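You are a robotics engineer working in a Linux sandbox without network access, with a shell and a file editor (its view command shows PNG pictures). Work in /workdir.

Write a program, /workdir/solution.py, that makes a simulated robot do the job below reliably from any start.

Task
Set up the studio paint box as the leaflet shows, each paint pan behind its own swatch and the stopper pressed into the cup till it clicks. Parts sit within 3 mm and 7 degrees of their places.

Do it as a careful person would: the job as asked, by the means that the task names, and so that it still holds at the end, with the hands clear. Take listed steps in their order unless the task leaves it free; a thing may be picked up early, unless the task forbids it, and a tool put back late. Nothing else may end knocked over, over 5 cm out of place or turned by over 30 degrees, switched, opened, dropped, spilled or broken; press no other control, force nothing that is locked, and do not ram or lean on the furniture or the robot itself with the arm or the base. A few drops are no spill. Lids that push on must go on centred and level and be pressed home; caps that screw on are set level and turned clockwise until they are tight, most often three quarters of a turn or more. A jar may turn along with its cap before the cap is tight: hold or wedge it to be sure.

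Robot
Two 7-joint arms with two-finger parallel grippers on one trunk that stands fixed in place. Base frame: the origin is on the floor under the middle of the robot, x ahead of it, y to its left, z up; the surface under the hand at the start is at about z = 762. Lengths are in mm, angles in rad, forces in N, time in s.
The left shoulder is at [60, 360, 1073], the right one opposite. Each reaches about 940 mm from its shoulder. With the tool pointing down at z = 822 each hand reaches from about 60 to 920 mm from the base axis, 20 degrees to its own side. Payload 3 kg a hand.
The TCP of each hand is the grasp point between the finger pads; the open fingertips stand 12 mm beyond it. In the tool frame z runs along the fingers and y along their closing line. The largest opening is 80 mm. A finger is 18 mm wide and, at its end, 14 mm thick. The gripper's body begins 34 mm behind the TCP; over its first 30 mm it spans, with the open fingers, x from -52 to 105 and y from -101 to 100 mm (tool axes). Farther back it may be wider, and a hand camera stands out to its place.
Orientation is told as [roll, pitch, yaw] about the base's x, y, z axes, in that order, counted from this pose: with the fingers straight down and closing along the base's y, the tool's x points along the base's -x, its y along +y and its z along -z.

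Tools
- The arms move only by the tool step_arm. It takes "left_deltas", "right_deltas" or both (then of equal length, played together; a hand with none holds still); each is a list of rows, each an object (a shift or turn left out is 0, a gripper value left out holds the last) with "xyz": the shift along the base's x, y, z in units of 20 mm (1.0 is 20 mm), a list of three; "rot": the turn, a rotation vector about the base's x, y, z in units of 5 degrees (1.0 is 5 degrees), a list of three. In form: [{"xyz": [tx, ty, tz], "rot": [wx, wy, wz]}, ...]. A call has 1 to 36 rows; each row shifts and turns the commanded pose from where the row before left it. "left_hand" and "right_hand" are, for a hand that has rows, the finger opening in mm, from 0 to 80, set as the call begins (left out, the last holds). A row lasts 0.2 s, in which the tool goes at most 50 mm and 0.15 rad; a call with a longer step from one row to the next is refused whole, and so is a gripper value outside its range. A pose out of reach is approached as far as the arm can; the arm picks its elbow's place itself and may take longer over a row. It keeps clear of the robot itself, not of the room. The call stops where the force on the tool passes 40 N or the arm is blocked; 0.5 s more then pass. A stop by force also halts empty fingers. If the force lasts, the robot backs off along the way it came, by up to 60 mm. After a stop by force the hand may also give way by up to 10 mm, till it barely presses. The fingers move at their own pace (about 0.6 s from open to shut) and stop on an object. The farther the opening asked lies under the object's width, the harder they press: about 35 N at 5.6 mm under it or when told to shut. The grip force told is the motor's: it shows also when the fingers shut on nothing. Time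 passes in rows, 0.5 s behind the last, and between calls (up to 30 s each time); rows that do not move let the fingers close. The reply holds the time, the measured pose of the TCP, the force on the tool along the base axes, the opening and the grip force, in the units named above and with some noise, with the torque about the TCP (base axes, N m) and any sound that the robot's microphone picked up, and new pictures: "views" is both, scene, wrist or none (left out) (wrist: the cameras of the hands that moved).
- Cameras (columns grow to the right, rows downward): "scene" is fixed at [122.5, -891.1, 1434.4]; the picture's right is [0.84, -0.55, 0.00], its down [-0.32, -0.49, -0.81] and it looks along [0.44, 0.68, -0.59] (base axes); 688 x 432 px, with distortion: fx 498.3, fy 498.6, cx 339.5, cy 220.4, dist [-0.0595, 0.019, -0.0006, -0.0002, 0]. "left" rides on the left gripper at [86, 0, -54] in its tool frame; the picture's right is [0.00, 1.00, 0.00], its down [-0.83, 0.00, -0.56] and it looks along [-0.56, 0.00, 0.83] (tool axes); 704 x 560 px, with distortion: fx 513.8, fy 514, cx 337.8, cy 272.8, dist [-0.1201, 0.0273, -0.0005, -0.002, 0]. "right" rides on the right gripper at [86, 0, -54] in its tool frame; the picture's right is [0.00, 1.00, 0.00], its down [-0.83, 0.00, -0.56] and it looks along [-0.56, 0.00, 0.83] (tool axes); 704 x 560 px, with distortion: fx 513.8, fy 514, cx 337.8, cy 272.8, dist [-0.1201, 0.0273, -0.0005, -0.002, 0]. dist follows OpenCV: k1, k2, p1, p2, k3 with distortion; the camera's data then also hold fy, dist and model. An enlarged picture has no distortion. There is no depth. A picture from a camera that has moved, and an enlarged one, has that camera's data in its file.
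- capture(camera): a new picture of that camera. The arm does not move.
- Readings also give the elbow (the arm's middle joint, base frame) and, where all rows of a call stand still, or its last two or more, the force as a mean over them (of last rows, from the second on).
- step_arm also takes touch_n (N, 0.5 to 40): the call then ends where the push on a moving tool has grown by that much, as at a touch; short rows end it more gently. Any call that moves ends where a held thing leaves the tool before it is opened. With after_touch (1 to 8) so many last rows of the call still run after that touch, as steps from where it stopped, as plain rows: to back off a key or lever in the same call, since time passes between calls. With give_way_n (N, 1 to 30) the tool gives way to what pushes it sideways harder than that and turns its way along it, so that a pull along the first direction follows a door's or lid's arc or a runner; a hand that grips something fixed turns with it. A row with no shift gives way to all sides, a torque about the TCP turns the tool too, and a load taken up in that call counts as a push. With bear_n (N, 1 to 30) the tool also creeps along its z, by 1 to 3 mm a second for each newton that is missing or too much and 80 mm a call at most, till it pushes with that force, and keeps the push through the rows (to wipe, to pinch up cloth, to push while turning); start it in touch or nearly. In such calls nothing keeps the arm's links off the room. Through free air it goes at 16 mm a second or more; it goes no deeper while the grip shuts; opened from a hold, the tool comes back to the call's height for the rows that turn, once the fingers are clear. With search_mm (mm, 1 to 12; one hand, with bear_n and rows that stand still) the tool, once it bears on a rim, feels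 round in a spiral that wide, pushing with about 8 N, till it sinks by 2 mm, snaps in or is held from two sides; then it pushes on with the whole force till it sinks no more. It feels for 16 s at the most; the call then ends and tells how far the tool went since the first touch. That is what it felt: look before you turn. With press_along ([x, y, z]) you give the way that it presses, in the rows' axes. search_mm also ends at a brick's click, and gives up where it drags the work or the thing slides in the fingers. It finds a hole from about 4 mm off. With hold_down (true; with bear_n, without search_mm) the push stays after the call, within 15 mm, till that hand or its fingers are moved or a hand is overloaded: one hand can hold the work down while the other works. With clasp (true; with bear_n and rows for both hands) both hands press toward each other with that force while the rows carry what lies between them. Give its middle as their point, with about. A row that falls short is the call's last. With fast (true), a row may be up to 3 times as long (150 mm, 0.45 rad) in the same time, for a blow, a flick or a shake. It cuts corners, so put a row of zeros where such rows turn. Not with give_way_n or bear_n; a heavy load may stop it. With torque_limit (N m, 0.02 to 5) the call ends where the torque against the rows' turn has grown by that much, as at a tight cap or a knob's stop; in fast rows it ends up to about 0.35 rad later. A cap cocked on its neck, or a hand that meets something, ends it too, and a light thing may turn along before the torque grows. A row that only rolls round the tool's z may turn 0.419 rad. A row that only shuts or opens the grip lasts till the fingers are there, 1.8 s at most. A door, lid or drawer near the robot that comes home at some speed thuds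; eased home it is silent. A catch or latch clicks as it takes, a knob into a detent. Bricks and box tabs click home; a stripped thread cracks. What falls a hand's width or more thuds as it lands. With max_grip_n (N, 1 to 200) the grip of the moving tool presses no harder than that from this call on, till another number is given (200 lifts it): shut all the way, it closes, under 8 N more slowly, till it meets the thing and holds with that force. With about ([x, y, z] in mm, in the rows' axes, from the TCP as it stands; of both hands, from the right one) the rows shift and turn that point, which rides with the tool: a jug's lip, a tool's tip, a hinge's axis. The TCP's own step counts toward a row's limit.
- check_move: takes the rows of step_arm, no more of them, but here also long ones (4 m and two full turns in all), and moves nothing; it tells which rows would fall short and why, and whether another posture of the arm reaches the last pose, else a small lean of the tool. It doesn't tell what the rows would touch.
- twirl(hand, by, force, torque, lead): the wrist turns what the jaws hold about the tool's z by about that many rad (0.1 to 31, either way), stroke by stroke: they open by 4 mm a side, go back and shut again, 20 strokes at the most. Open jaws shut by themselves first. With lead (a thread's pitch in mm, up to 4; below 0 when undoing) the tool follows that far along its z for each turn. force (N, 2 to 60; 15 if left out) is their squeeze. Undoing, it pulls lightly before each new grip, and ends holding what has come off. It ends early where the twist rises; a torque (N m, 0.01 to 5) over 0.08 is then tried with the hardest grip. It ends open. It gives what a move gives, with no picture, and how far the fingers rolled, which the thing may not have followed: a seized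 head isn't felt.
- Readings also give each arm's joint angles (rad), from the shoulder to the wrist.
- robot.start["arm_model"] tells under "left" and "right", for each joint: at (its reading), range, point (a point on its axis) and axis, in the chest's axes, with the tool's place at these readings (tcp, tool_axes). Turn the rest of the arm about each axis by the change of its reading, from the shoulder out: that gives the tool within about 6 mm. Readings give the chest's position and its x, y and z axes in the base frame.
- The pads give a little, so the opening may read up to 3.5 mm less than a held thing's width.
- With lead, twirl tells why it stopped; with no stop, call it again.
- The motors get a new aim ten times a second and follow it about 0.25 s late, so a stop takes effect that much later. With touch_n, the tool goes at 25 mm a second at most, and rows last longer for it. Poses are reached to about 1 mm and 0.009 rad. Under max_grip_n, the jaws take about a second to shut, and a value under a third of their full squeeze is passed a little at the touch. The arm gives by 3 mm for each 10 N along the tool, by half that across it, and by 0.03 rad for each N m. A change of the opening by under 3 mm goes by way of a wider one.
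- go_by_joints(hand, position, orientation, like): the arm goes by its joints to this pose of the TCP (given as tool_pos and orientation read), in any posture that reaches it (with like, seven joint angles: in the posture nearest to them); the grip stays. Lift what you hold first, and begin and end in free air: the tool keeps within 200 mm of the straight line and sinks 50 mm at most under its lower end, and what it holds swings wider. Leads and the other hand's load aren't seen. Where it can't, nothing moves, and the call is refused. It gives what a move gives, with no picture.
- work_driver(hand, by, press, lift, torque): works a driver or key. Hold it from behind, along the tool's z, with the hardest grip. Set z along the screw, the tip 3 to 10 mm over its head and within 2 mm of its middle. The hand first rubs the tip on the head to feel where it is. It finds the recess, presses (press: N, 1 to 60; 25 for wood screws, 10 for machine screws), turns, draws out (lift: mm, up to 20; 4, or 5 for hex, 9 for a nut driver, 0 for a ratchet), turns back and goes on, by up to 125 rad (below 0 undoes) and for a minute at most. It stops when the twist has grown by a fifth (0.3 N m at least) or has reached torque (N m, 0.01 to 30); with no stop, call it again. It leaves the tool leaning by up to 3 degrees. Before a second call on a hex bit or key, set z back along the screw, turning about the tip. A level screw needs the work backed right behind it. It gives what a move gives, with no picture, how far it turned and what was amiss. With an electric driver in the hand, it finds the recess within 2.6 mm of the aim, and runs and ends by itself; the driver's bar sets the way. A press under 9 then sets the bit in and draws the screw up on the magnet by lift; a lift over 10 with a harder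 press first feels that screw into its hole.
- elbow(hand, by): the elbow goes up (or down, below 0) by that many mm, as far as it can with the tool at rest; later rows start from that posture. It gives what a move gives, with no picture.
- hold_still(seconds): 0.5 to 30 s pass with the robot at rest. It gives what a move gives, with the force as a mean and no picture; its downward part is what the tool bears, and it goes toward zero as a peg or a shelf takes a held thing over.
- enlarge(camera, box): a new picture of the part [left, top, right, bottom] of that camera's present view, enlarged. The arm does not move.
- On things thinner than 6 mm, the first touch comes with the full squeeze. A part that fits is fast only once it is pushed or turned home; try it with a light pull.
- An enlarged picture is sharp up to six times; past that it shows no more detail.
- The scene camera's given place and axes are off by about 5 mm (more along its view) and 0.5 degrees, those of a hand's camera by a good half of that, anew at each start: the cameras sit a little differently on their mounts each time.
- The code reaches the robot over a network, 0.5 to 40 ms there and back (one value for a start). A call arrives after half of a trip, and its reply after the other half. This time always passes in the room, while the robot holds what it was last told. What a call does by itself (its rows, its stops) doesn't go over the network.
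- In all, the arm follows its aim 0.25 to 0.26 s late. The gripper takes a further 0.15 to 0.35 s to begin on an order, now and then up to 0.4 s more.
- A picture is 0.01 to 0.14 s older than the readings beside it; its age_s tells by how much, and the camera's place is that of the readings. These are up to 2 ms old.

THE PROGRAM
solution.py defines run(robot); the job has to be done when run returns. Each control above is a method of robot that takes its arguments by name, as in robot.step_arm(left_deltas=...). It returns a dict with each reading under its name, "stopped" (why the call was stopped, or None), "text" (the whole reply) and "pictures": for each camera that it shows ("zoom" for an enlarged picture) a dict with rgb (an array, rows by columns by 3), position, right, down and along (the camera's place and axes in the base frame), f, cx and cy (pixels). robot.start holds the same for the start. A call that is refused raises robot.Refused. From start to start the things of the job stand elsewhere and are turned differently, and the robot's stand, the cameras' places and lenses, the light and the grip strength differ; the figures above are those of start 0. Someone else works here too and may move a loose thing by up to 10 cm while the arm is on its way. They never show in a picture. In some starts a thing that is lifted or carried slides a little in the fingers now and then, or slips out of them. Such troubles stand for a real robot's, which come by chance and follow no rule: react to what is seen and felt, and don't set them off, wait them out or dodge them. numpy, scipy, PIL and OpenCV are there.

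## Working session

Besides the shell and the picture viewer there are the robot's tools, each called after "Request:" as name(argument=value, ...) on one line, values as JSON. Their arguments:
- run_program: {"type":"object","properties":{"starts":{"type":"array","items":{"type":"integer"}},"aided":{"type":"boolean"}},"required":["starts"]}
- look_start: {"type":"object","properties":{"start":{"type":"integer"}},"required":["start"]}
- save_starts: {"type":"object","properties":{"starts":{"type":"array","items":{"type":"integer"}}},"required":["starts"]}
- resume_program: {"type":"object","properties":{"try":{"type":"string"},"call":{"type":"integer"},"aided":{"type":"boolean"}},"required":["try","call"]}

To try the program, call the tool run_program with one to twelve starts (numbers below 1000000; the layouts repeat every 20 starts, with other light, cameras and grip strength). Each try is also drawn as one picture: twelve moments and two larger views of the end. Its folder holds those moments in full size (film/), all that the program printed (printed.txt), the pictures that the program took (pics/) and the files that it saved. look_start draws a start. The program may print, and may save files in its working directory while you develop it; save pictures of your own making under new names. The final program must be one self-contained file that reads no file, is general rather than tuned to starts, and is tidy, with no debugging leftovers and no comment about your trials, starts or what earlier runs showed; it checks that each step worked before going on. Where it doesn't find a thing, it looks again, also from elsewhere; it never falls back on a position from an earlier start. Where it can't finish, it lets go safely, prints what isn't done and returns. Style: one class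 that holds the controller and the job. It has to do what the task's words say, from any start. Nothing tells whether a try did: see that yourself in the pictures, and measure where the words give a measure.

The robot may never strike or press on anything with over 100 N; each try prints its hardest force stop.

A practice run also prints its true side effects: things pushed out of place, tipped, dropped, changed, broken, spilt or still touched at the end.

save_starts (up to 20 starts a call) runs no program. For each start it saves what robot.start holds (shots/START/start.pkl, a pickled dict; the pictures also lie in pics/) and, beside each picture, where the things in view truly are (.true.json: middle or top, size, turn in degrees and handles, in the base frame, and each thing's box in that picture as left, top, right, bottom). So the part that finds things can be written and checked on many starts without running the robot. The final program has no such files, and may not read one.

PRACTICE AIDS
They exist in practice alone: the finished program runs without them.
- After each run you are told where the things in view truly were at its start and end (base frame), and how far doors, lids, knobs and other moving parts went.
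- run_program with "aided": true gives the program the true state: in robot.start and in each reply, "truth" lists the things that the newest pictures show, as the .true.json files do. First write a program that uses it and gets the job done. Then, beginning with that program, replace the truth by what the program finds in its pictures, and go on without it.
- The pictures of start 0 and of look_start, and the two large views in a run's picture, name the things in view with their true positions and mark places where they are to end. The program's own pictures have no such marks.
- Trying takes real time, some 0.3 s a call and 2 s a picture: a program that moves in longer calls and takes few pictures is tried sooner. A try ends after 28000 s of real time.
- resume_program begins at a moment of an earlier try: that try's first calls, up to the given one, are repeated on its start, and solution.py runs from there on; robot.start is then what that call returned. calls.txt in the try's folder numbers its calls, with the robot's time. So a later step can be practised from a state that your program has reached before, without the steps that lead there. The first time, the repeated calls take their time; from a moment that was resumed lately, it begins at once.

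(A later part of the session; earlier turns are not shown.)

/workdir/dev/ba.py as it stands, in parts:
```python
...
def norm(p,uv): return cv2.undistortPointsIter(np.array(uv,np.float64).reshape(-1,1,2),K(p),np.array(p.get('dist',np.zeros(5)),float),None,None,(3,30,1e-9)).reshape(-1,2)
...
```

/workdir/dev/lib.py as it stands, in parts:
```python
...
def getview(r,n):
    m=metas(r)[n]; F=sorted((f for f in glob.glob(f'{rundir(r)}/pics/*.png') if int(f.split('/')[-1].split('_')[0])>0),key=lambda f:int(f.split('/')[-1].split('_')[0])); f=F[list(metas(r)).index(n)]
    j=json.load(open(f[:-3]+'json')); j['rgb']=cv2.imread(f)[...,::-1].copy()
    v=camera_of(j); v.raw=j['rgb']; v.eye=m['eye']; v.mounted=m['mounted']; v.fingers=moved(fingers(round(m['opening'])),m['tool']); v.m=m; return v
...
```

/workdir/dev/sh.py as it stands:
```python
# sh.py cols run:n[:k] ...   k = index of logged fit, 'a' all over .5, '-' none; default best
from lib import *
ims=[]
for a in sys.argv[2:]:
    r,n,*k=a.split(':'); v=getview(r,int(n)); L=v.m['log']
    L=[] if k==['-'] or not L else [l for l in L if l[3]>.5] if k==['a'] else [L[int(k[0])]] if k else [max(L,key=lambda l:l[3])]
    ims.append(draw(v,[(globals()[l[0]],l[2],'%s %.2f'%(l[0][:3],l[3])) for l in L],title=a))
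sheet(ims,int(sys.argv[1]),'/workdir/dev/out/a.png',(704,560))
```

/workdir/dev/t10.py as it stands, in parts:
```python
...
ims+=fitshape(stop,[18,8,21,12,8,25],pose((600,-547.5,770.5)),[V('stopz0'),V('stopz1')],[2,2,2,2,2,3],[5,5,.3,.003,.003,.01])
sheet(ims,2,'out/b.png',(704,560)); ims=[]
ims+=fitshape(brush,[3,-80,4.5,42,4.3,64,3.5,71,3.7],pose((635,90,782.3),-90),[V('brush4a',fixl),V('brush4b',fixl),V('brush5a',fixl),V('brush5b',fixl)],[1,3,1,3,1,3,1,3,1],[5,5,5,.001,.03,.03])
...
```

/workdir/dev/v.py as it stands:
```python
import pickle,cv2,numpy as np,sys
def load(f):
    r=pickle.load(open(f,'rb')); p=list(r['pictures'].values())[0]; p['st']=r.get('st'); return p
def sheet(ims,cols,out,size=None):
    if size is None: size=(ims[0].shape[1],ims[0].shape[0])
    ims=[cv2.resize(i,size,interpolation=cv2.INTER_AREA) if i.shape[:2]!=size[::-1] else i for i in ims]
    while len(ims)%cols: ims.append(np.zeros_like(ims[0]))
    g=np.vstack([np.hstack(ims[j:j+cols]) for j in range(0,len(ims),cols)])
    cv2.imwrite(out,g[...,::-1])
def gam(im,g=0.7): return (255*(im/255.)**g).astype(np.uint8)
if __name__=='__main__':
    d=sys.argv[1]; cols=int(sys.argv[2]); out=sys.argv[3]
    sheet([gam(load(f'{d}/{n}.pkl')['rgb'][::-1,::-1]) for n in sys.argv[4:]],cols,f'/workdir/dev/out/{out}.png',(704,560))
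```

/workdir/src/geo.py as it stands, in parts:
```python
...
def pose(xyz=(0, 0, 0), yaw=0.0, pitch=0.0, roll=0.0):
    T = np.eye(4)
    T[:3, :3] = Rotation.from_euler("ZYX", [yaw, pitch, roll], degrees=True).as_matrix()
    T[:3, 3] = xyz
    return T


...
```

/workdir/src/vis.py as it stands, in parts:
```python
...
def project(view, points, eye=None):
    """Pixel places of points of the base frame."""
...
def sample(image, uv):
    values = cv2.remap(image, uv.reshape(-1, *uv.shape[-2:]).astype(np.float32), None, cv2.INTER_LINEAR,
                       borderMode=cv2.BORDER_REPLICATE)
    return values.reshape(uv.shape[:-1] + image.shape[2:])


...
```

View /workdir/runs/007_start0/film.png

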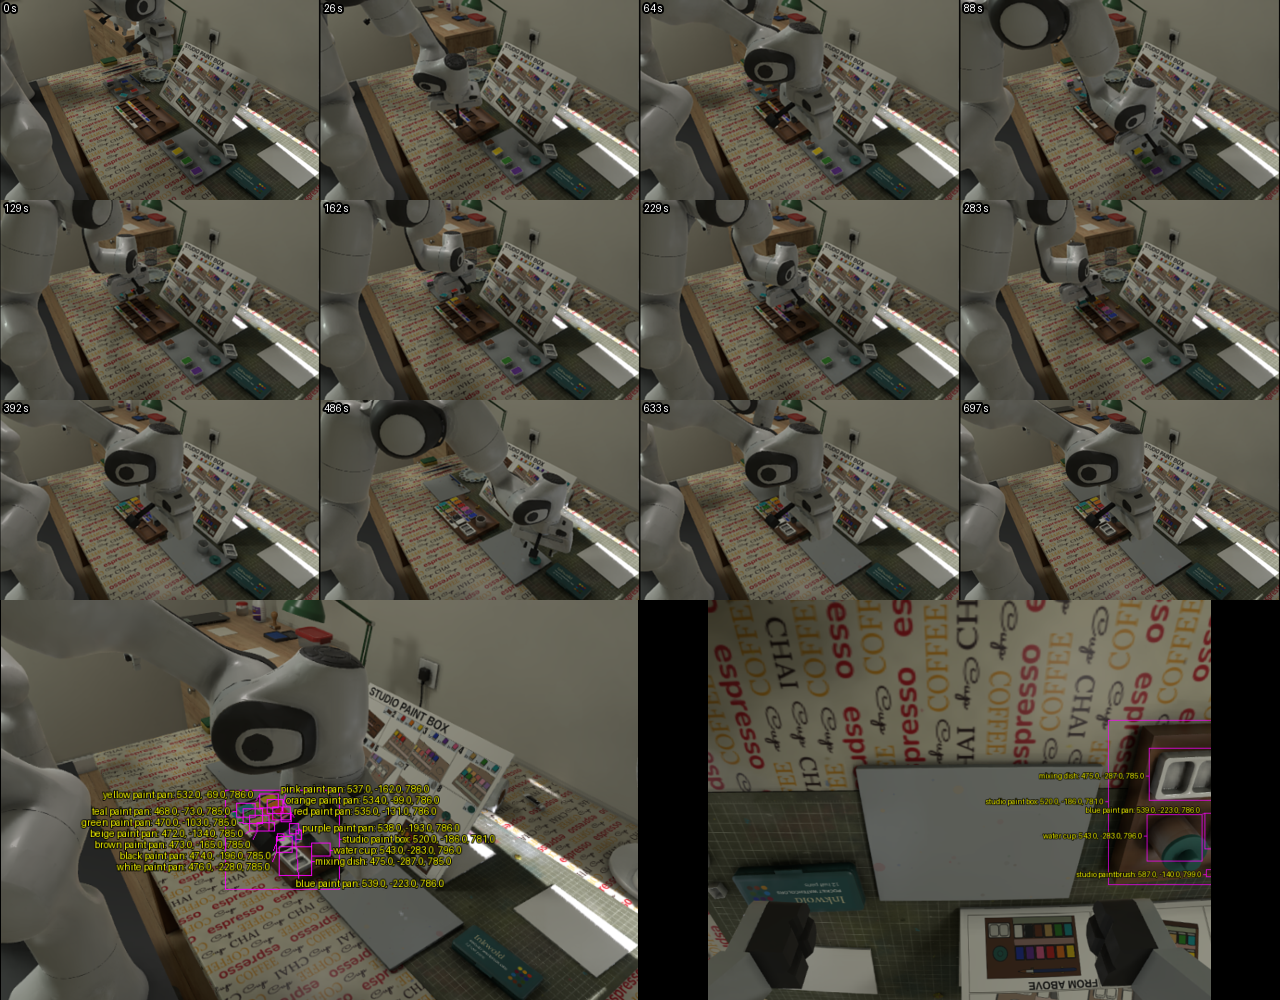

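```bash
cd /workdir; grep -A32 "^\[414 " runs/007_start0/printed.txt | cut -c1-200 | tail -26; echo; cut -c1-200 runs/007_start1/printed.txt | awk '/scan/{c++} c<5' | grep -v " box " | sed -n '1,26p;/== dish/,$p' | grep -v "see PAN.*v0.[678]\|SEAT .* pan True"; grep "plan\|Trying\|lowered" runs/007_start1/printed.txt | cut -c1-170 | awk 'NR%3!=1'
```

```text
[418 t598 r1122]   see PAN purple pan (538.4 -192.8 777.5 y3.4 t1.0) s1.00/1.00 v0.72 [-0.3  0.3  0.7] [(0.1, 'purple'), (0.42, 'pink')]
[418 t598 r1122]   SEAT purple pan True [-0.3 -0.3  0.7]
[419 t598 r1124]   see PAN blue pan (540.0 -223.6 777.5 y3.0 t1.0) s1.00/1.00 v0.72 [-0.4  0.5  0.7] [(0.08, 'blue'), (0.43, 'purple')]
[419 t598 r1124]   SEAT blue pan True [-0.6 -0.4  0.7]
[420 t598 r1127]   see PAN teal pan (467.8 -73.1 776.5 y3.0 t0.9) s1.00/1.00 v0.72 [-0.3 -0.2  0.8] [(0.17, 'teal'), (0.58, 'white')]
[420 t598 r1127]   SEAT teal pan True [ 0.2 -0.3  0.8]
[421 t598 r1129]   see PAN green pan (470.2 -103.4 776.5 y3.2 t0.9) s1.00/1.00 v0.72 [0.5 0.3 0.7] [(0.21, 'green'), (0.47, 'beige')]
[421 t598 r1129]   SEAT green pan True [-0.3  0.5  0.7]
[422 t598 r1131]   see PAN beige pan (472.0 -134.1 776.5 y3.1 t0.9) s1.00/1.00 v0.72 [0.6 0.6 0.8] [(0.03, 'beige'), (0.34, 'brown')]
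[422 t598 r1131]   SEAT beige pan True [-0.6  0.6  0.7]
[423 t598 r1134]   see PAN brown pan (473.4 -164.9 776.3 y3.1 t0.9) s1.00/1.00 v0.72 [0.3 0.7 0.6] [(0.17, 'brown'), (0.22, 'beige')]
[423 t598 r1134]   SEAT brown pan True [-0.7  0.3  0.6]
[424 t598 r1136]   see PAN black pan (474.9 -196.3 776.2 y2.8 t0.9) s1.00/1.00 v0.73 [0.1 0.4 0.4] [(0.11, 'black'), (0.42, 'white')]
[424 t598 r1136]   SEAT black pan True [-0.4  0.1  0.4]
[425 t598 r1138]   see WHITE_PAN white pan (476.5 -227.7 777.7 y3.0 t0.9) s1.00/1.00 v0.75 [ 0.  -0.1  1.9] [(0.06, 'white'), (0.43, 'beige')]
[425 t598 r1138]   SEAT white pan True [0.1 0.  1.9]
[426 t598 r1140]   see DISH dish (475.3 -286.9 775.8 y-86.9 t1.0) s1.00/1.00 v0.91 [-0.5 -0.2  0.1] [(0.07, 'dish')]
[426 t598 r1140]   SEAT dish True [ 0.2 -0.5  0.1]
[427 t598 r1142]   see CUP None  s0.00/0.00 v0.00  
[428 t598 r1144]   see STOPPER stopper (543.2 -283.3 807.5 y-86.9 t0.9) s0.94/0.95 v0.64 [ 0.1 -0.2  0. ] [(0.07, 'stopper')]
[428 t598 r1144]   SEAT stopper True [0.2 0.1 0. ]
[429 t598 r1147]   see BRUSH brush (585.3 -142.4 802.4 y-86.9 t0.9) s0.93/0.94 v0.95 [-2.4 -0.   4.4] [(0.11, 'brush')]
[429 t598 r1147]   SEAT brush False [-0.1 -2.3  4.5]
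[429 t598 r1147] == cup
[430 t604 r1149] scan right (523.2 -285.9 1009.6 y9.3 t19.1)
[432 t604 r1155]   see BRUSH None  s0.00/0.00 v0.00  

[5 t8 r15] leaflet fit (726.1 -325.3 754.3 y-90.9 t0.3) s0.80 v0.70 n1 moved [-0.5  4.1 -1.2]
[19 t32 r55] calibrated right [-0.85, 2.61, -4.73] [-4.3 -3.5 -3.4] bias [0.8 0.3 1.1] (618.8 -246.0 785.6 y-89.4 t0.0) white [154.7 154.1 141. ] tints [[102, 92, 17], [101, 58, 17], [90, 21, 20], [10
[34 t59 r99] calibrated left [1.15, 0.99, -0.38] [-1.7  4.2  2. ] bias [-0.8 -0.1  0. ] (619.0 -246.2 785.3 y-89.6 t0.1) white [150.5 147.6 135.1] tints [[101, 91, 13], [100, 56, 13], [89, 19, 17], [1
[35 t65 r104] scan left (643.1 35.2 1010.4 y-29.3 t19.1)
[37 t65 r116]   see WHITE_PAN white pan (622.3 141.4 769.6 y13.2 t0.0) s0.99/0.90 v1.00 [-0.   0.2 -2.2] [(0.05, 'white'), (0.44, 'beige')]
[38 t65 r118]   see PAN teal pan (559.2 -37.9 769.1 y5.1 t0.0) s1.00/1.00 v1.00 [ 0.4 -1.5 -2.7] [(0.04, 'teal'), (0.63, 'blue')]
[39 t65 r119]   see PAN beige pan (625.3 16.2 769.3 y4.0 t0.0) s1.00/1.00 v1.00 [ 0.5 -0.3 -2.5] [(0.01, 'beige'), (0.32, 'brown')]
[40 t65 r121]   see PAN orange pan (559.2 16.2 769.3 y-2.0 t0.0) s1.00/0.98 v1.00 [ 0.4 -0.2 -2.5] [(0.06, 'orange'), (0.26, 'brown')]
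[41 t65 r123]   see PAN red pan (625.3 -37.9 769.2 y-0.0 t0.0) s1.00/1.00 v1.00 [ 0.5 -0.3 -2.6] [(0.02, 'red'), (0.32, 'orange')]
[42 t65 r125]   see PAN blue pan (625.4 70.3 769.0 y-3.0 t0.0) s1.00/1.00 v1.00 [ 0.6 -0.2 -2.8] [(0.17, 'blue'), (0.34, 'purple')]
[43 t65 r127]   see PAN pink pan (559.2 124.3 769.6 y175.0 t0.0) s0.98/0.98 v0.95 [-0.8  1.1 -2.3] [(0.05, 'pink'), (0.36, 'beige')]
[44 t65 r129]   see BRUSH brush (684.0 39.5 785.5 y-90.0 t0.0) s0.93/0.94 v0.95 [-2.3  2.9  9.2] [(0.07, 'brush')]
[45 t65 r131]   see PAN black pan (559.2 70.3 769.2 y2.0 t0.0) s0.98/1.00 v1.00 [-0.8 -0.2 -2.6] [(0.16, 'black'), (0.36, 'white')]
[46 t65 r133]   see BRUSH brush (642.6 254.2 777.0 y178.9 t0.0) s0.65/0.64 v0.73 [12.  -1.   0.7] [(0.32, 'brush')]
[47 t65 r134]   see PAN None  s0.45/0.47 v1.00  
[48 t65 r136]   missing ['yellow pan', 'purple pan', 'green pan', 'brown pan', 'dish', 'cup', 'stopper']
[50 t77 r142] scan right (646.3 -539.6 1010.0 y-17.2 t19.2)
[52 t77 r154]   see PAN yellow pan (539.7 -500.9 770.0 y43.3 t0.0) s1.00/1.00 v1.00 [-0.7 -0.3 -1.9] [(0.06, 'yellow'), (0.3, 'beige')]
[53 t77 r155]   see PAN purple pan (547.9 -598.0 769.8 y98.7 t0.0) s1.00/0.90 v1.00 [ 0.3 -1.3 -2.1] [(0.05, 'purple'), (0.42, 'pink')]
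[54 t77 r157]   see DISH dish (661.7 -446.5 769.6 y57.4 t0.1) s0.99/0.99 v1.00 [ 1.8  1.  -2.3] [(0.04, 'dish')]
[55 t77 r158]   see PAN green pan (558.8 -549.9 769.8 y-0.8 t0.0) s1.00/1.00 v1.00 [-0.8 -1.3 -2. ] [(0.05, 'green'), (0.58, 'beige')]
[56 t77 r161]   see STOPPER stopper (652.3 -617.8 768.7 y0.0 t0.0) s0.98/0.98 v0.64 [ 1.  -1.6 -3.1] [(0.05, 'stopper')]
[57 t77 r163]   see CUP cup (651.9 -532.7 769.9 y0.0 t0.0) s1.00/1.00 v1.00 [ 1.4  0.5 -2. ] [(0.06, 'cup')]
[58 t77 r165]   see PAN brown pan (558.6 -441.7 769.9 y176.2 t0.0) s1.00/0.99 v1.00 [ 0.2  1.3 -1.9] [(0.19, 'brown'), (0.21, 'beige')]
[58 t77 r165]   missing []
[272 t405 r752] == dish
[272 t405 r752]   plan dish right w42 open 54/54 cost 0.7 pick (661.7 -446.5 791.3 y57.4 t0.0) put (569.5 -344.7 799.4 y90.5 t0.1)  0.3s
[274 t408 r757]   see DISH dish (661.9 -446.5 769.7 y57.4 t0.4) s0.87/0.95 v1.00 [0.2 0.1 0.1] [(0.08, 'dish')]
[274 t408 r757]   plan dish right w42 open 54/54 cost 0.7 pick (661.9 -446.5 791.4 y57.4 t0.0) put (569.5 -344.7 799.4 y90.5 t0.1)  0.3s
[286 t423 r793]   in fingers fit (570.0 -344.3 788.7 y90.7 t0.4) s0.70 v0.93 n19 moved [-0.3 -0.3 -0.7] slid [0.2 0.4 0.7] [0.1 0.4 0.1] w 41.7
[288 t430 r808]   lowered dish short -0.4 [ 0.3 -0.6] False [-1.6, -0.8, 4.0]
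[291 t434 r815]   see DISH dish (569.8 -344.8 777.9 y90.8 t0.4) s0.86/0.89 v0.92 [-0.2  0.5  0.6] [(0.07, 'dish')]
[291 t434 r815]   SEAT dish True [0.2 0.1 0.2]
[291 t434 r815] == cup
[291 t434 r815]   plan cup right w42 open 54/54 cost 0.6 pick (651.9 -532.7 805.6 y30.0 t0.0) put (637.7 -344.1 813.4 y45.5 t0.1)  0.3s
[293 t437 r821]   see CUP cup (651.9 -532.3 769.7 y0.0 t0.1) s0.80/0.80 v1.00 [-0.   0.4 -0.2] [(0.04, 'cup')]
[293 t437 r822]   plan cup right w42 open 54/54 cost 0.6 pick (651.9 -532.3 805.4 y30.0 t0.0) put (637.7 -344.1 813.4 y45.5 t0.1)  0.4s
[303 t452 r851]   in fingers fit (637.7 -342.8 791.4 y45.9 t0.2) s0.80 v0.95 n19 moved [ 0.1  0.8 -0.8] slid [-0.5  0.4  0.8] [-0.  -0.3  0. ] w 41.5
[305 t458 r862]   lowered cup short 0.2 [0.1 0.1] True [-0.9, -0.5, -1.2]
[308 t461 r868]   see CUP cup (637.9 -344.3 778.2 y45.3 t0.3) s0.94/0.94 v0.85 [ 0.2 -0.6  0.3] [(0.07, 'cup')]
[308 t461 r868]   SEAT cup True [0.5 0.2 0.5]
[308 t461 r868] == stopper
[308 t461 r869]   plan stopper right w16 open 28/28 cost 0.7 pick (652.3 -617.8 793.9 y15.0 t0.0) put (637.7 -343.8 833.4 y45.5 t0.0)  0.3s
[310 t464 r874]   see STOPPER stopper (652.0 -617.6 769.1 y0.0 t0.0) s0.97/0.97 v0.64 [-0.3  0.3  0.4] [(0.04, 'stopper')]
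[310 t464 r874]   plan stopper right w16 open 28/28 cost 0.7 pick (652.0 -617.6 794.3 y15.0 t0.0) put (637.7 -343.8 833.4 y45.5 t0.0)  0.4s
[319 t479 r901]   in fingers fit (639.2 -343.4 823.8 y45.2 t1.3) s0.91 v0.35 n1 moved [-0.3  0.2  1. ] slid [ 0.5  0.4 -1.2] [ 0.1 -1.3  0.1] w 14.8
[324 t485 r914]    step: stopped in row 10 (right hand): the force on the tool changed by as much as was asked; the commanded pose now lies on the row's line, as far along as the tool got {'heard': 's
[324 t485 r914]   lowered stopper short 0.9 [ 0.3 -0.3] True [-0.4, 1.0, 0.2]
[325 t488 r924]    step: None {} (639.3 -343.6 832.1 y45.4 t0.7) [-8.9, -0.4, 30.2] 14.8
time: 488.3
right joints allow a turn about the tool's z of: [3.491, -3.491]
[328 t493 r933]   see STOPPER stopper (637.8 -343.6 808.2 y45.4 t0.4) s0.89/0.94 v0.53 [-0.9 -0.   0.1] [(0.06, 'stopper')]
[328 t493 r933]   SEAT stopper True [-0.4  0.  -0.1]
[328 t493 r933] == brush
[328 t493 r933]   plan brush right w9 open 21/21 cost 2.7 pick (684.0 53.5 788.5 y90.0 t0.0) put (687.9 -191.5 801.0 y90.6 t8.0)  0.3s
[330 t496 r939]   see BRUSH brush (684.9 37.8 783.6 y-90.0 t0.0) s0.77/0.77 v0.77 [ 0.9 -1.7 -1.9] [(0.26, 'brush')]
[330 t496 r940]   plan brush right w9 open 21/21 cost 2.7 pick (684.9 51.8 786.6 y90.0 t0.0) put (687.9 -191.5 801.0 y90.6 t8.0)  0.3s
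[340 t510 r966]   in fingers fit (687.9 -203.9 809.9 y-89.2 t8.0) s0.99 v0.55 n1 moved [-0.3  1.1 -1.4] slid [-1.4  0.3  1.4] [-0.  -0.3 -0.1] w 8.1
[343 t515 r975]   lowered brush short 1.3 [-0.3 -0.2] True [-0.5, -0.8, -0.2]
[346 t518 r983]   see BRUSH brush (688.9 -205.3 799.3 y-89.7 t8.2) s0.91/0.91 v0.75 [0.7 0.3 0.2] [(0.07, 'brush')]
[346 t518 r983]   SEAT brush True [-0.1  0.4  1.5]
[360 t523 r1016]   see WHITE_PAN white pan (573.7 -285.2 779.5 y0.4 t0.1) s1.00/1.00 v0.75 [0.4 0.4 1.5] [(0.03, 'white'), (0.46, 'beige')]
[361 t523 r1018]   see DISH dish (570.3 -344.1 778.0 y-89.2 t0.1) s0.98/0.98 v0.83 [0.4 0.6 0. ] [(0.05, 'dish')]
[361 t523 r1018]   SEAT dish True [-0.6  0.4  0. ]
[362 t523 r1020]   see CUP None  s0.00/0.00 v0.00  
[363 t523 r1022]   see STOPPER stopper (638.4 -343.9 807.9 y-89.4 t0.1) s0.93/0.93 v0.64 [ 0.4  0.1 -0.5] [(0.05, 'stopper')]
[363 t523 r1022]   SEAT stopper True [-0.1  0.4 -0.5]
[364 t523 r1024]   see BRUSH brush (685.8 -204.8 804.6 y-89.7 t0.1) s0.91/0.87 v0.94 [-2.8  0.6  6.5] [(0.15, 'brush')]
[364 t523 r1024]   SEAT brush False [-0.6 -2.8  6.5]
[364 t523 r1024] == cup
[365 t529 r1026] scan right (617.2 -344.3 1009.6 y1.9 t19.3)
[367 t529 r1033]   see BRUSH None  s0.00/0.00 v0.00  
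[368 t529 r1034]   see BRUSH None  s0.00/0.00 v0.00  
[369 t529 r1036]   see BRUSH None  s0.00/0.00 v0.00  
[369 t529 r1036]   missing ['cup']
[370 t532 r1038] scan right (637.5 -248.4 1008.9 y10.6 t19.2)
[372 t532 r1044]   see BRUSH None  s0.00/0.00 v0.00  
[373 t532 r1046]   see BRUSH None  s0.00/0.00 v0.00  
[374 t532 r1048]   see BRUSH None  s0.00/0.00 v0.00  
[374 t532 r1048]   missing ['cup']
[60 t86 r171]   plan yellow pan right w26 open 38/38 cost 0.9 pick (539.7 -500.5 791.7 y43.3 t0.0) put (636.2 -130.0 799.1 y0.4 t0.1)  0.3s
[72 t104 r205]   lowered yellow pan short 0.5 [ 0.9 -0.2] False [-1.1, 0.1, 5.9]
[78 t112 r219]   plan orange pan right w38 open 50/50 cost 0.8 pick (558.6 16.2 791.9 y88.1 t0.0) put (636.6 -160.9 799.2 y90.6 t0.0)  0.5s
[90 t130 r250]   lowered orange pan short 1.0 [0.1 0.5] True [-0.8, -0.6, 0.2]
[95 t135 r261]   plan red pan right w38 open 50/50 cost 1.0 pick (624.5 -37.8 791.9 y90.1 t0.0) put (636.4 -192.1 799.3 y90.7 t0.1)  0.4s
[107 t152 r293]   lowered red pan short 0.8 [-0.2 -0.4] True [-0.6, 0.3, -0.3]
[112 t159 r305]   plan pink pan right w38 open 50/50 cost 1.2 pick (558.9 124.2 791.8 y85.1 t0.0) put (636.5 -222.9 799.2 y90.5 t0.1)  0.4s
[123 t176 r335]   lowered pink pan short 0.5 [ 0.2 -0.3] True [-0.4, -0.3, 0.1]
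[128 t186 r357]   plan purple pan right w26 open 38/38 cost 3.8 pick (547.5 -597.9 791.9 y98.8 t0.0) put (480.5 -447.7 781.5 y0.5 t0.0) RELAY 3.8s
[139 t207 r392]   lowered purple pan short 0.1 [ 0.6 -0. ] True [-0.3, 0.4, -0.3]
[145 t216 r406]   plan purple pan right w38 open 50/50 cost 0.8 pick (480.2 -448.0 781.8 y90.6 t0.0) put (636.7 -254.2 799.5 y90.5 t0.1)  0.3s
[157 t234 r438]   lowered purple pan short 0.9 [-0.3  0.6] True [-0.8, 0.2, -0.2]
[162 t241 r451]   plan blue pan right w38 open 50/50 cost 1.4 pick (624.6 70.1 791.9 y87.2 t0.0) put (637.2 -285.1 799.3 y90.6 t0.2)  0.4s
[174 t258 r484]   lowered blue pan short 0.9 [0.8 0.1] True [0.5, 0.5, 0.2]
[179 t265 r495]   plan teal pan right w38 open 50/50 cost 0.6 pick (558.4 -37.9 791.8 y95.2 t0.0) put (571.5 -130.6 799.6 y90.5 t0.1)  0.4s
[190 t282 r526]   lowered teal pan short 0.6 [-0.4 -0.3] True [-0.2, 0.3, 0.7]
[195 t289 r539]   plan green pan right w38 open 50/50 cost 0.8 pick (558.5 -549.7 791.9 y89.2 t0.0) put (572.3 -161.6 799.4 y90.5 t0.1)  0.4s
[206 t306 r571]   lowered green pan short 0.7 [ 0.4 -0.3] True [-0.5, 0.1, -0.7]
[211 t313 r584]   plan beige pan right w38 open 50/50 cost 1.0 pick (624.8 16.1 792.0 y94.2 t0.0) put (572.4 -192.4 799.4 y90.5 t0.1)  0.8s
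[221 t328 r612]   lowered beige pan short 0.8 [0.2 0.3] True [-0.7, -0.6, 0.6]
[226 t335 r624]   plan brown pan right w38 open 50/50 cost 0.6 pick (558.6 -441.8 792.0 y86.2 t0.0) put (572.6 -223.6 799.2 y90.5 t0.1)  0.3s
[236 t350 r651]   lowered brown pan short 0.5 [-0.2 -0.3] True [0.2, 0.3, 0.0]
[241 t357 r664]   plan black pan right w38 open 50/50 cost 0.8 pick (558.6 70.1 792.1 y92.2 t0.0) put (572.7 -254.6 799.4 y90.6 t0.1)  0.6s
[251 t373 r696]   lowered black pan short 0.8 [ 0.  -0.3] True [-0.6, -0.4, -0.2]
[256 t380 r709]   plan white pan right w38 open 50/50 cost 1.7 pick (621.5 140.8 792.2 y103.3 t0.0) put (572.8 -285.7 799.5 y90.5 t0.1)  0.4s
[269 t401 r746]   lowered white pan short 0.9 [ 0.6 -0.4] True [-0.8, 0.1, -0.5]
[274 t408 r757]   plan dish right w42 open 54/54 cost 0.7 pick (661.9 -446.5 791.4 y57.4 t0.0) put (569.5 -344.7 799.4 y90.5 t0.1)  0.3s
[288 t430 r808]   lowered dish short -0.4 [ 0.3 -0.6] False [-1.6, -0.8, 4.0]
[293 t437 r822]   plan cup right w42 open 54/54 cost 0.6 pick (651.9 -532.3 805.4 y30.0 t0.0) put (637.7 -344.1 813.4 y45.5 t0.1)  0.4s
[305 t458 r862]   lowered cup short 0.2 [0.1 0.1] True [-0.9, -0.5, -1.2]
[310 t464 r874]   plan stopper right w16 open 28/28 cost 0.7 pick (652.0 -617.6 794.3 y15.0 t0.0) put (637.7 -343.8 833.4 y45.5 t0.0)  0.4s
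[324 t485 r914]   lowered stopper short 0.9 [ 0.3 -0.3] True [-0.4, 1.0, 0.2]
[330 t496 r940]   plan brush right w9 open 21/21 cost 2.7 pick (684.9 51.8 786.6 y90.0 t0.0) put (687.9 -191.5 801.0 y90.6 t8.0)  0.3s
[343 t515 r975]   lowered brush short 1.3 [-0.3 -0.2] True [-0.5, -0.8, -0.2]
```

```bash
cd /workdir/dev; sed -i "s#def rundir(r): .*#def rundir(r):\n    a,_,b=str(r).partition('.'); return sorted(glob.glob(f'/workdir/runs/{int(a):03d}_start'+(b or '*')))[0]#" lib.py; python3 sh.py 3 7.0:311 7.0:345 7.0:351 7.0:364 7.0:393 7.0:413
```

```text
(no output)
```

View /workdir/dev/out/a.png

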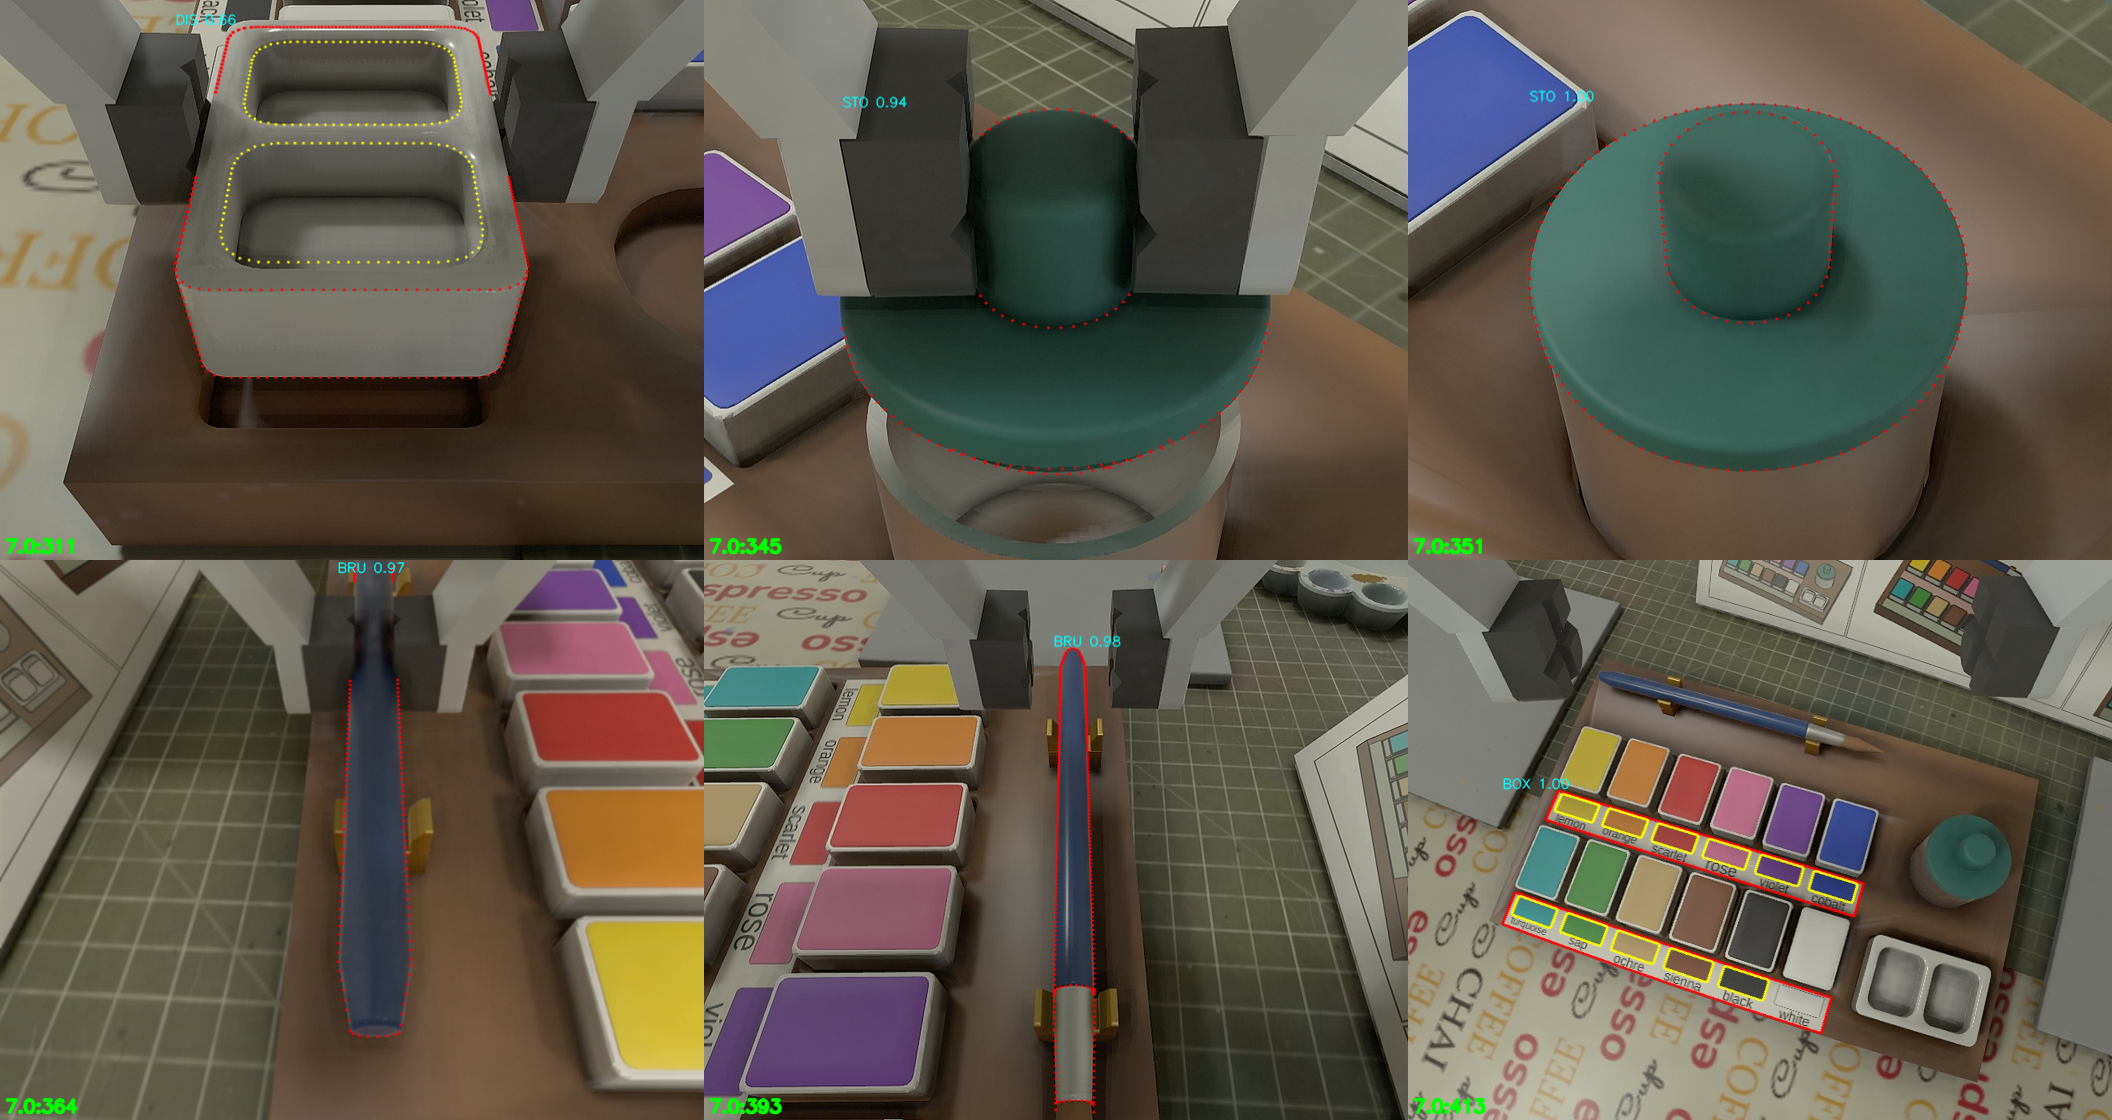

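```bash
cd /workdir; for r in runs/002* runs/003* runs/005*; do echo $r $(ls $r/pics/*.png | xargs -n1 basename | tr '\n' ' '); done; ls dev/out; head -c 1500 shots/0/pics/*right*.true.json; grep -l -i "leaflet" dev/t*.py
```

```text
runs/002_start0 000_left.png 000_right.png 000_scene.png 003_right.png 004_zoom.png 005_zoom.png 006_zoom.png 007_zoom.png 008_zoom.png 010_right.png 013_right.png 015_right.png 017_right.png 019_left.png 020_scene.png
runs/003_start0 000_left.png 000_right.png 000_scene.png 013_right.png 014_zoom.png 015_zoom.png 016_zoom.png 017_zoom.png 018_zoom.png 019_zoom.png 021_right.png 023_right.png 024_zoom.png 025_zoom.png 026_zoom.png 027_zoom.png 028_zoom.png 029_zoom.png 032_right.png 034_right.png 037_right.png 039_right.png 042_right.png 044_right.png 046_right.png 049_right.png 051_zoom.png 052_zoom.png 055_right.png 056_zoom.png 057_zoom.png 058_zoom.png 059_zoom.png 061_right.png 062_zoom.png 063_zoom.png 064_zoom.png 065_zoom.png 069_left.png 070_zoom.png 073_left.png 074_zoom.png 077_left.png 080_left.png 082_left.png 084_left.png 087_left.png 088_zoom.png 089_zoom.png 091_left.png 092_zoom.png 093_zoom.png 095_left.png
runs/005_start0 000_left.png 000_right.png 000_scene.png 002_right.png 003_zoom.png 006_zoom.png 008_zoom.png 009_zoom.png 018_right.png 026_right.png 029_right.png 030_zoom.png 032_right.png 039_right.png 046_right.png 050_right.png 051_zoom.png
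a.png
b.png
box0.npy
boxT.npy
boxo0.png
boxo2.png
c.png
d.png
fixr.npy
he_l.npy
he_r.npy
r_000_left.png
r_000_right.png
r_000_scene.png
r_003_right.png
r_004_zoom.png
r_005_zoom.png
r_006_zoom.png
r_007_zoom.png
r_008_zoom.png
r_010_right.png
r_013_right.png
r_015_right.png
r_017_right.png
r_019_left.png
r_020_scene.png
scenes0.png
scenes1.png
scenes2.png
scenes3.png
truth.txt
{"time_s": 0.0, "things": [{"name": "studio paint box", "centre": [520.0, -186.0, 781.0], "size": [280.0, 176.0, 39.0], "yaw": -87.0, "tilt": 1, "foot_top_z": [759.0, 802.0], "box": [172, -38, 653, 205]}, {"name": "yellow paint pan", "centre": [509.0, -446.0, 778.0], "size": [26.0, 38.0, 17.0], "yaw": -87.0, "tilt": 0, "foot_top_z": [770.0, 787.0], "box": [-15, 23, 56, 93]}, {"name": "orange paint pan", "centre": [509.0, 66.0, 778.0], "size": [26.0, 38.0, 17.0], "yaw": -92.0, "tilt": 0, "foot_top_z": [770.0, 787.0]}, {"name": "red paint pan", "centre": [575.0, 12.0, 778.0], "size": [26.0, 38.0, 17.0], "yaw": -90.0, "tilt": 0, "foot_top_z": [770.0, 787.0], "box": [642, 120, 702, 179]}, {"name": "pink paint pan", "centre": [509.0, 174.0, 778.0], "size": [26.0, 38.0, 17.0], "yaw": -95.0, "tilt": 0, "foot_top_z": [770.0, 787.0]}, {"name": "purple paint pan", "centre": [509.0, -554.0, 778.0], "size": [26.0, 38.0, 17.0], "yaw": -95.0, "tilt": 0, "foot_top_z": [770.0, 787.0]}, {"name": "blue paint pan", "centre": [575.0, 120.0, 778.0], "size": [26.0, 38.0, 17.0], "yaw": -93.0, "tilt": 0, "foot_top_z": [770.0, 787.0]}, {"name": "teal paint pan", "centre": [510.0, 3.0, 778.0], "size": [26.0, 38.0, 17.0], "yaw": 36.0, "tilt": 0, "foot_top_z": [770.0, 787.0], "box": [650, 23, 714, 95]}, {"name": "green paint pan", "centre": [509.0, -500.0, 778.0], "size": [26.0, 38.0, 17.0], "yaw": -91.0, "tilt": 0, "foot_top_z":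 [770.0, 787.0], "box": [-42, 30, -17, 94]}, {"name": "beige paint pan", "cdev/t3.py
```

```bash
cd /workdir; grep -o '"name": "studio paintbrush[^}]*' shots/0/pics/*.true.json | head -2; cd dev; python3 - <<'E'
from lib import *
F=['002_start0/pics/00%d_zoom'%i for i in (4,5,6,7,8)]+['003_start0/pics/0%d_zoom'%i for i in (14,15,16,17,18,19,24,25,26,27,28,29)]
ims=[]
for f in F:
    im=np.ascontiguousarray(gam(cv2.imread('/workdir/runs/'+f+'.png')[...,::-1],.7)[::-1,::-1]); cv2.putText(im,f[:3]+f[-9:-5],(10,50),0,1.6,(255,0,0),3); ims.append(im)
sheet(ims,6,'out/a.png',(330,262))
E
```

```text
shots/0/pics/000_left.true.json:"name": "studio paintbrush", "centre": [635.0, 90.0, 782.0], "size": [9.0, 9.0, 176.0], "yaw": -180.0, "tilt": 90, "foot_top_z": [777.0, 788.0], "box": [-22, 115, 252, 138]
shots/0/pics/000_right.true.json:"name": "studio paintbrush", "centre": [635.0, 90.0, 782.0], "size": [9.0, 9.0, 176.0], "yaw": -180.0, "tilt": 90, "foot_top_z": [777.0, 788.0], "box": [637, 217, 718, 230]
```

View /workdir/dev/out/a.png

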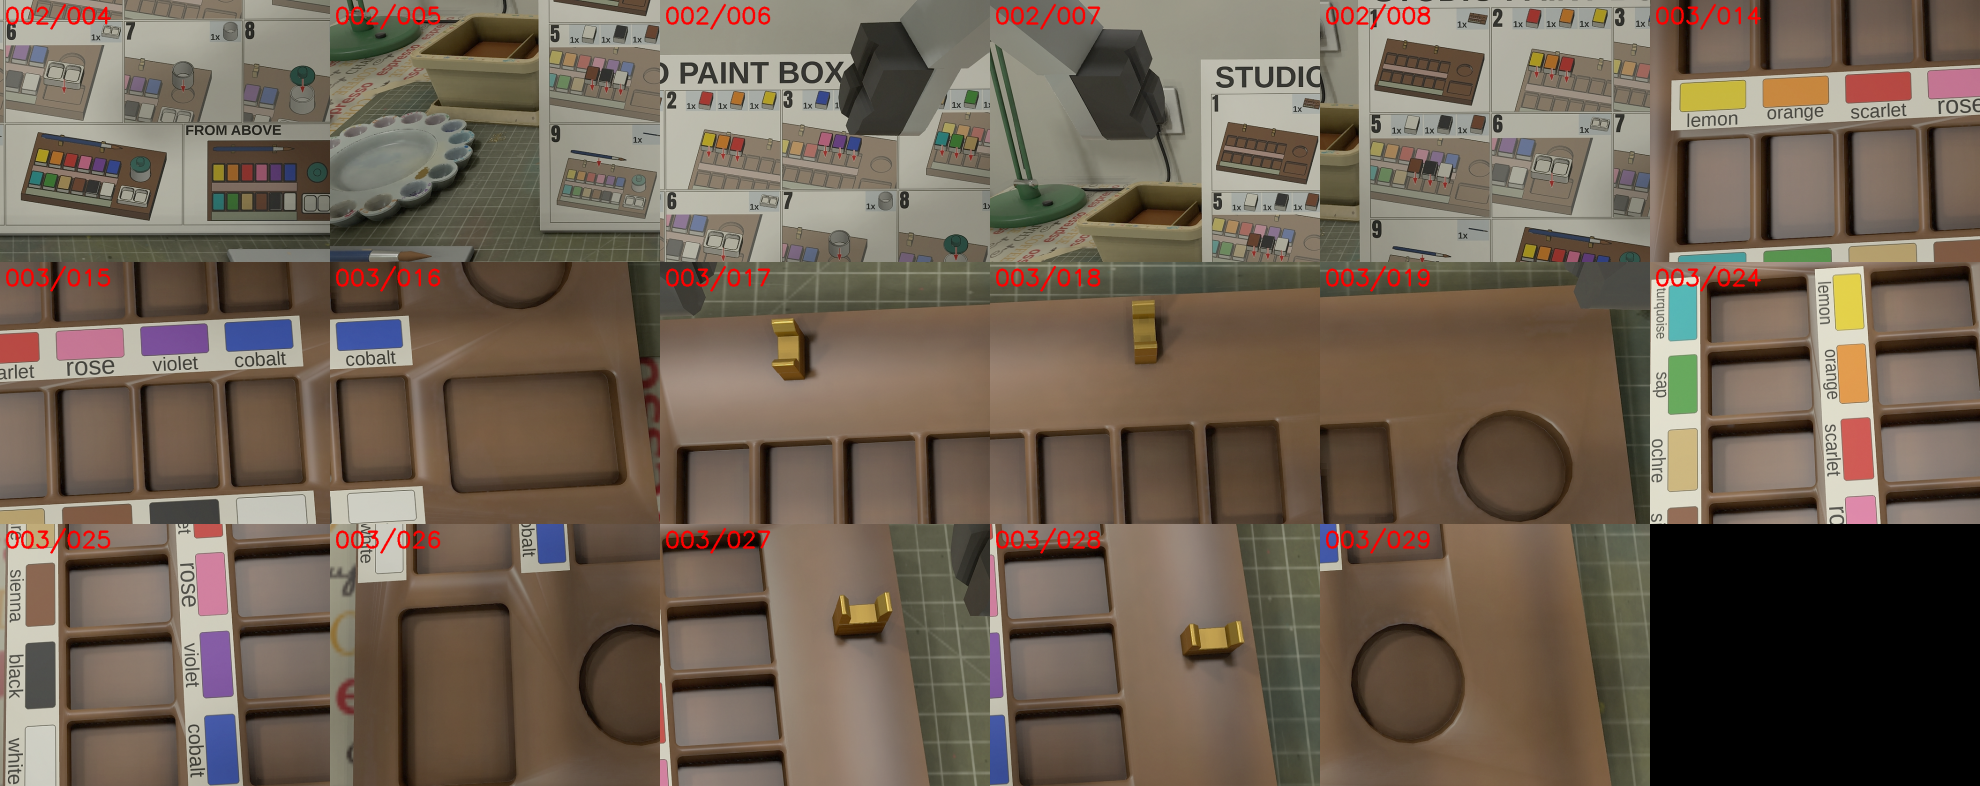

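```bash
cd /workdir/dev; cat > t16.py <<'E'
from lib import *
rows=[]
def strip(v,T,lab):
    e=v.eye[:3,3]-T[:3,3]; ax=T[:3,0]; side=np.cross(ax,e); side/=norm(side)
    X,Y=np.meshgrid(np.arange(-95,95,.1),np.arange(-7,7,.1))
    Pn=T[:3,3]+X[...,None]*ax+Y[...,None]*side
    im=np.ascontiguousarray(gam(sample(v.raw,project(v,Pn)),.6))
    for x in range(-90,91,2): cv2.line(im,((x+95)*10,0),((x+95)*10,20 if x%10==0 else 8),(255,0,0),1)
    for x in range(-90,91,10): cv2.putText(im,str(x),((x+95)*10+2,30),0,.4,(255,255,0),1)
    cv2.putText(im,lab+' eye x %.0f d %.0f'%(e@ax,norm(e)),(300,132),0,.5,(0,255,0),1); rows.append(im)
for r,n,c in (('7.0',45,(635,90,782)),('6',63,(635,90,782)),('7.0',354,(635,90,782)),('7.1',44,(685,40,782)),('7.1',330,(685,40,782))):
    strip(getview(r,n),pose(c,-90),f'{r}:{n}')
strip(getview('7.0',429),pose((587,-140,798.5),-87),'end'); strip(getview('7.0',411),pose((587,-140,798.5),-87),'end')
cv2.imwrite('out/a.png',np.vstack(rows)[...,::-1])
im=gam(cv2.imread('/workdir/runs/002_start0/pics/004_zoom.png')[...,::-1],.7)[::-1,::-1]
cv2.imwrite('out/b.png',cv2.resize(im[280:490,420:704],None,fx=5,fy=5,interpolation=cv2.INTER_CUBIC)[...,::-1])
E
python3 t16.py
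```

```text
(no output)
```

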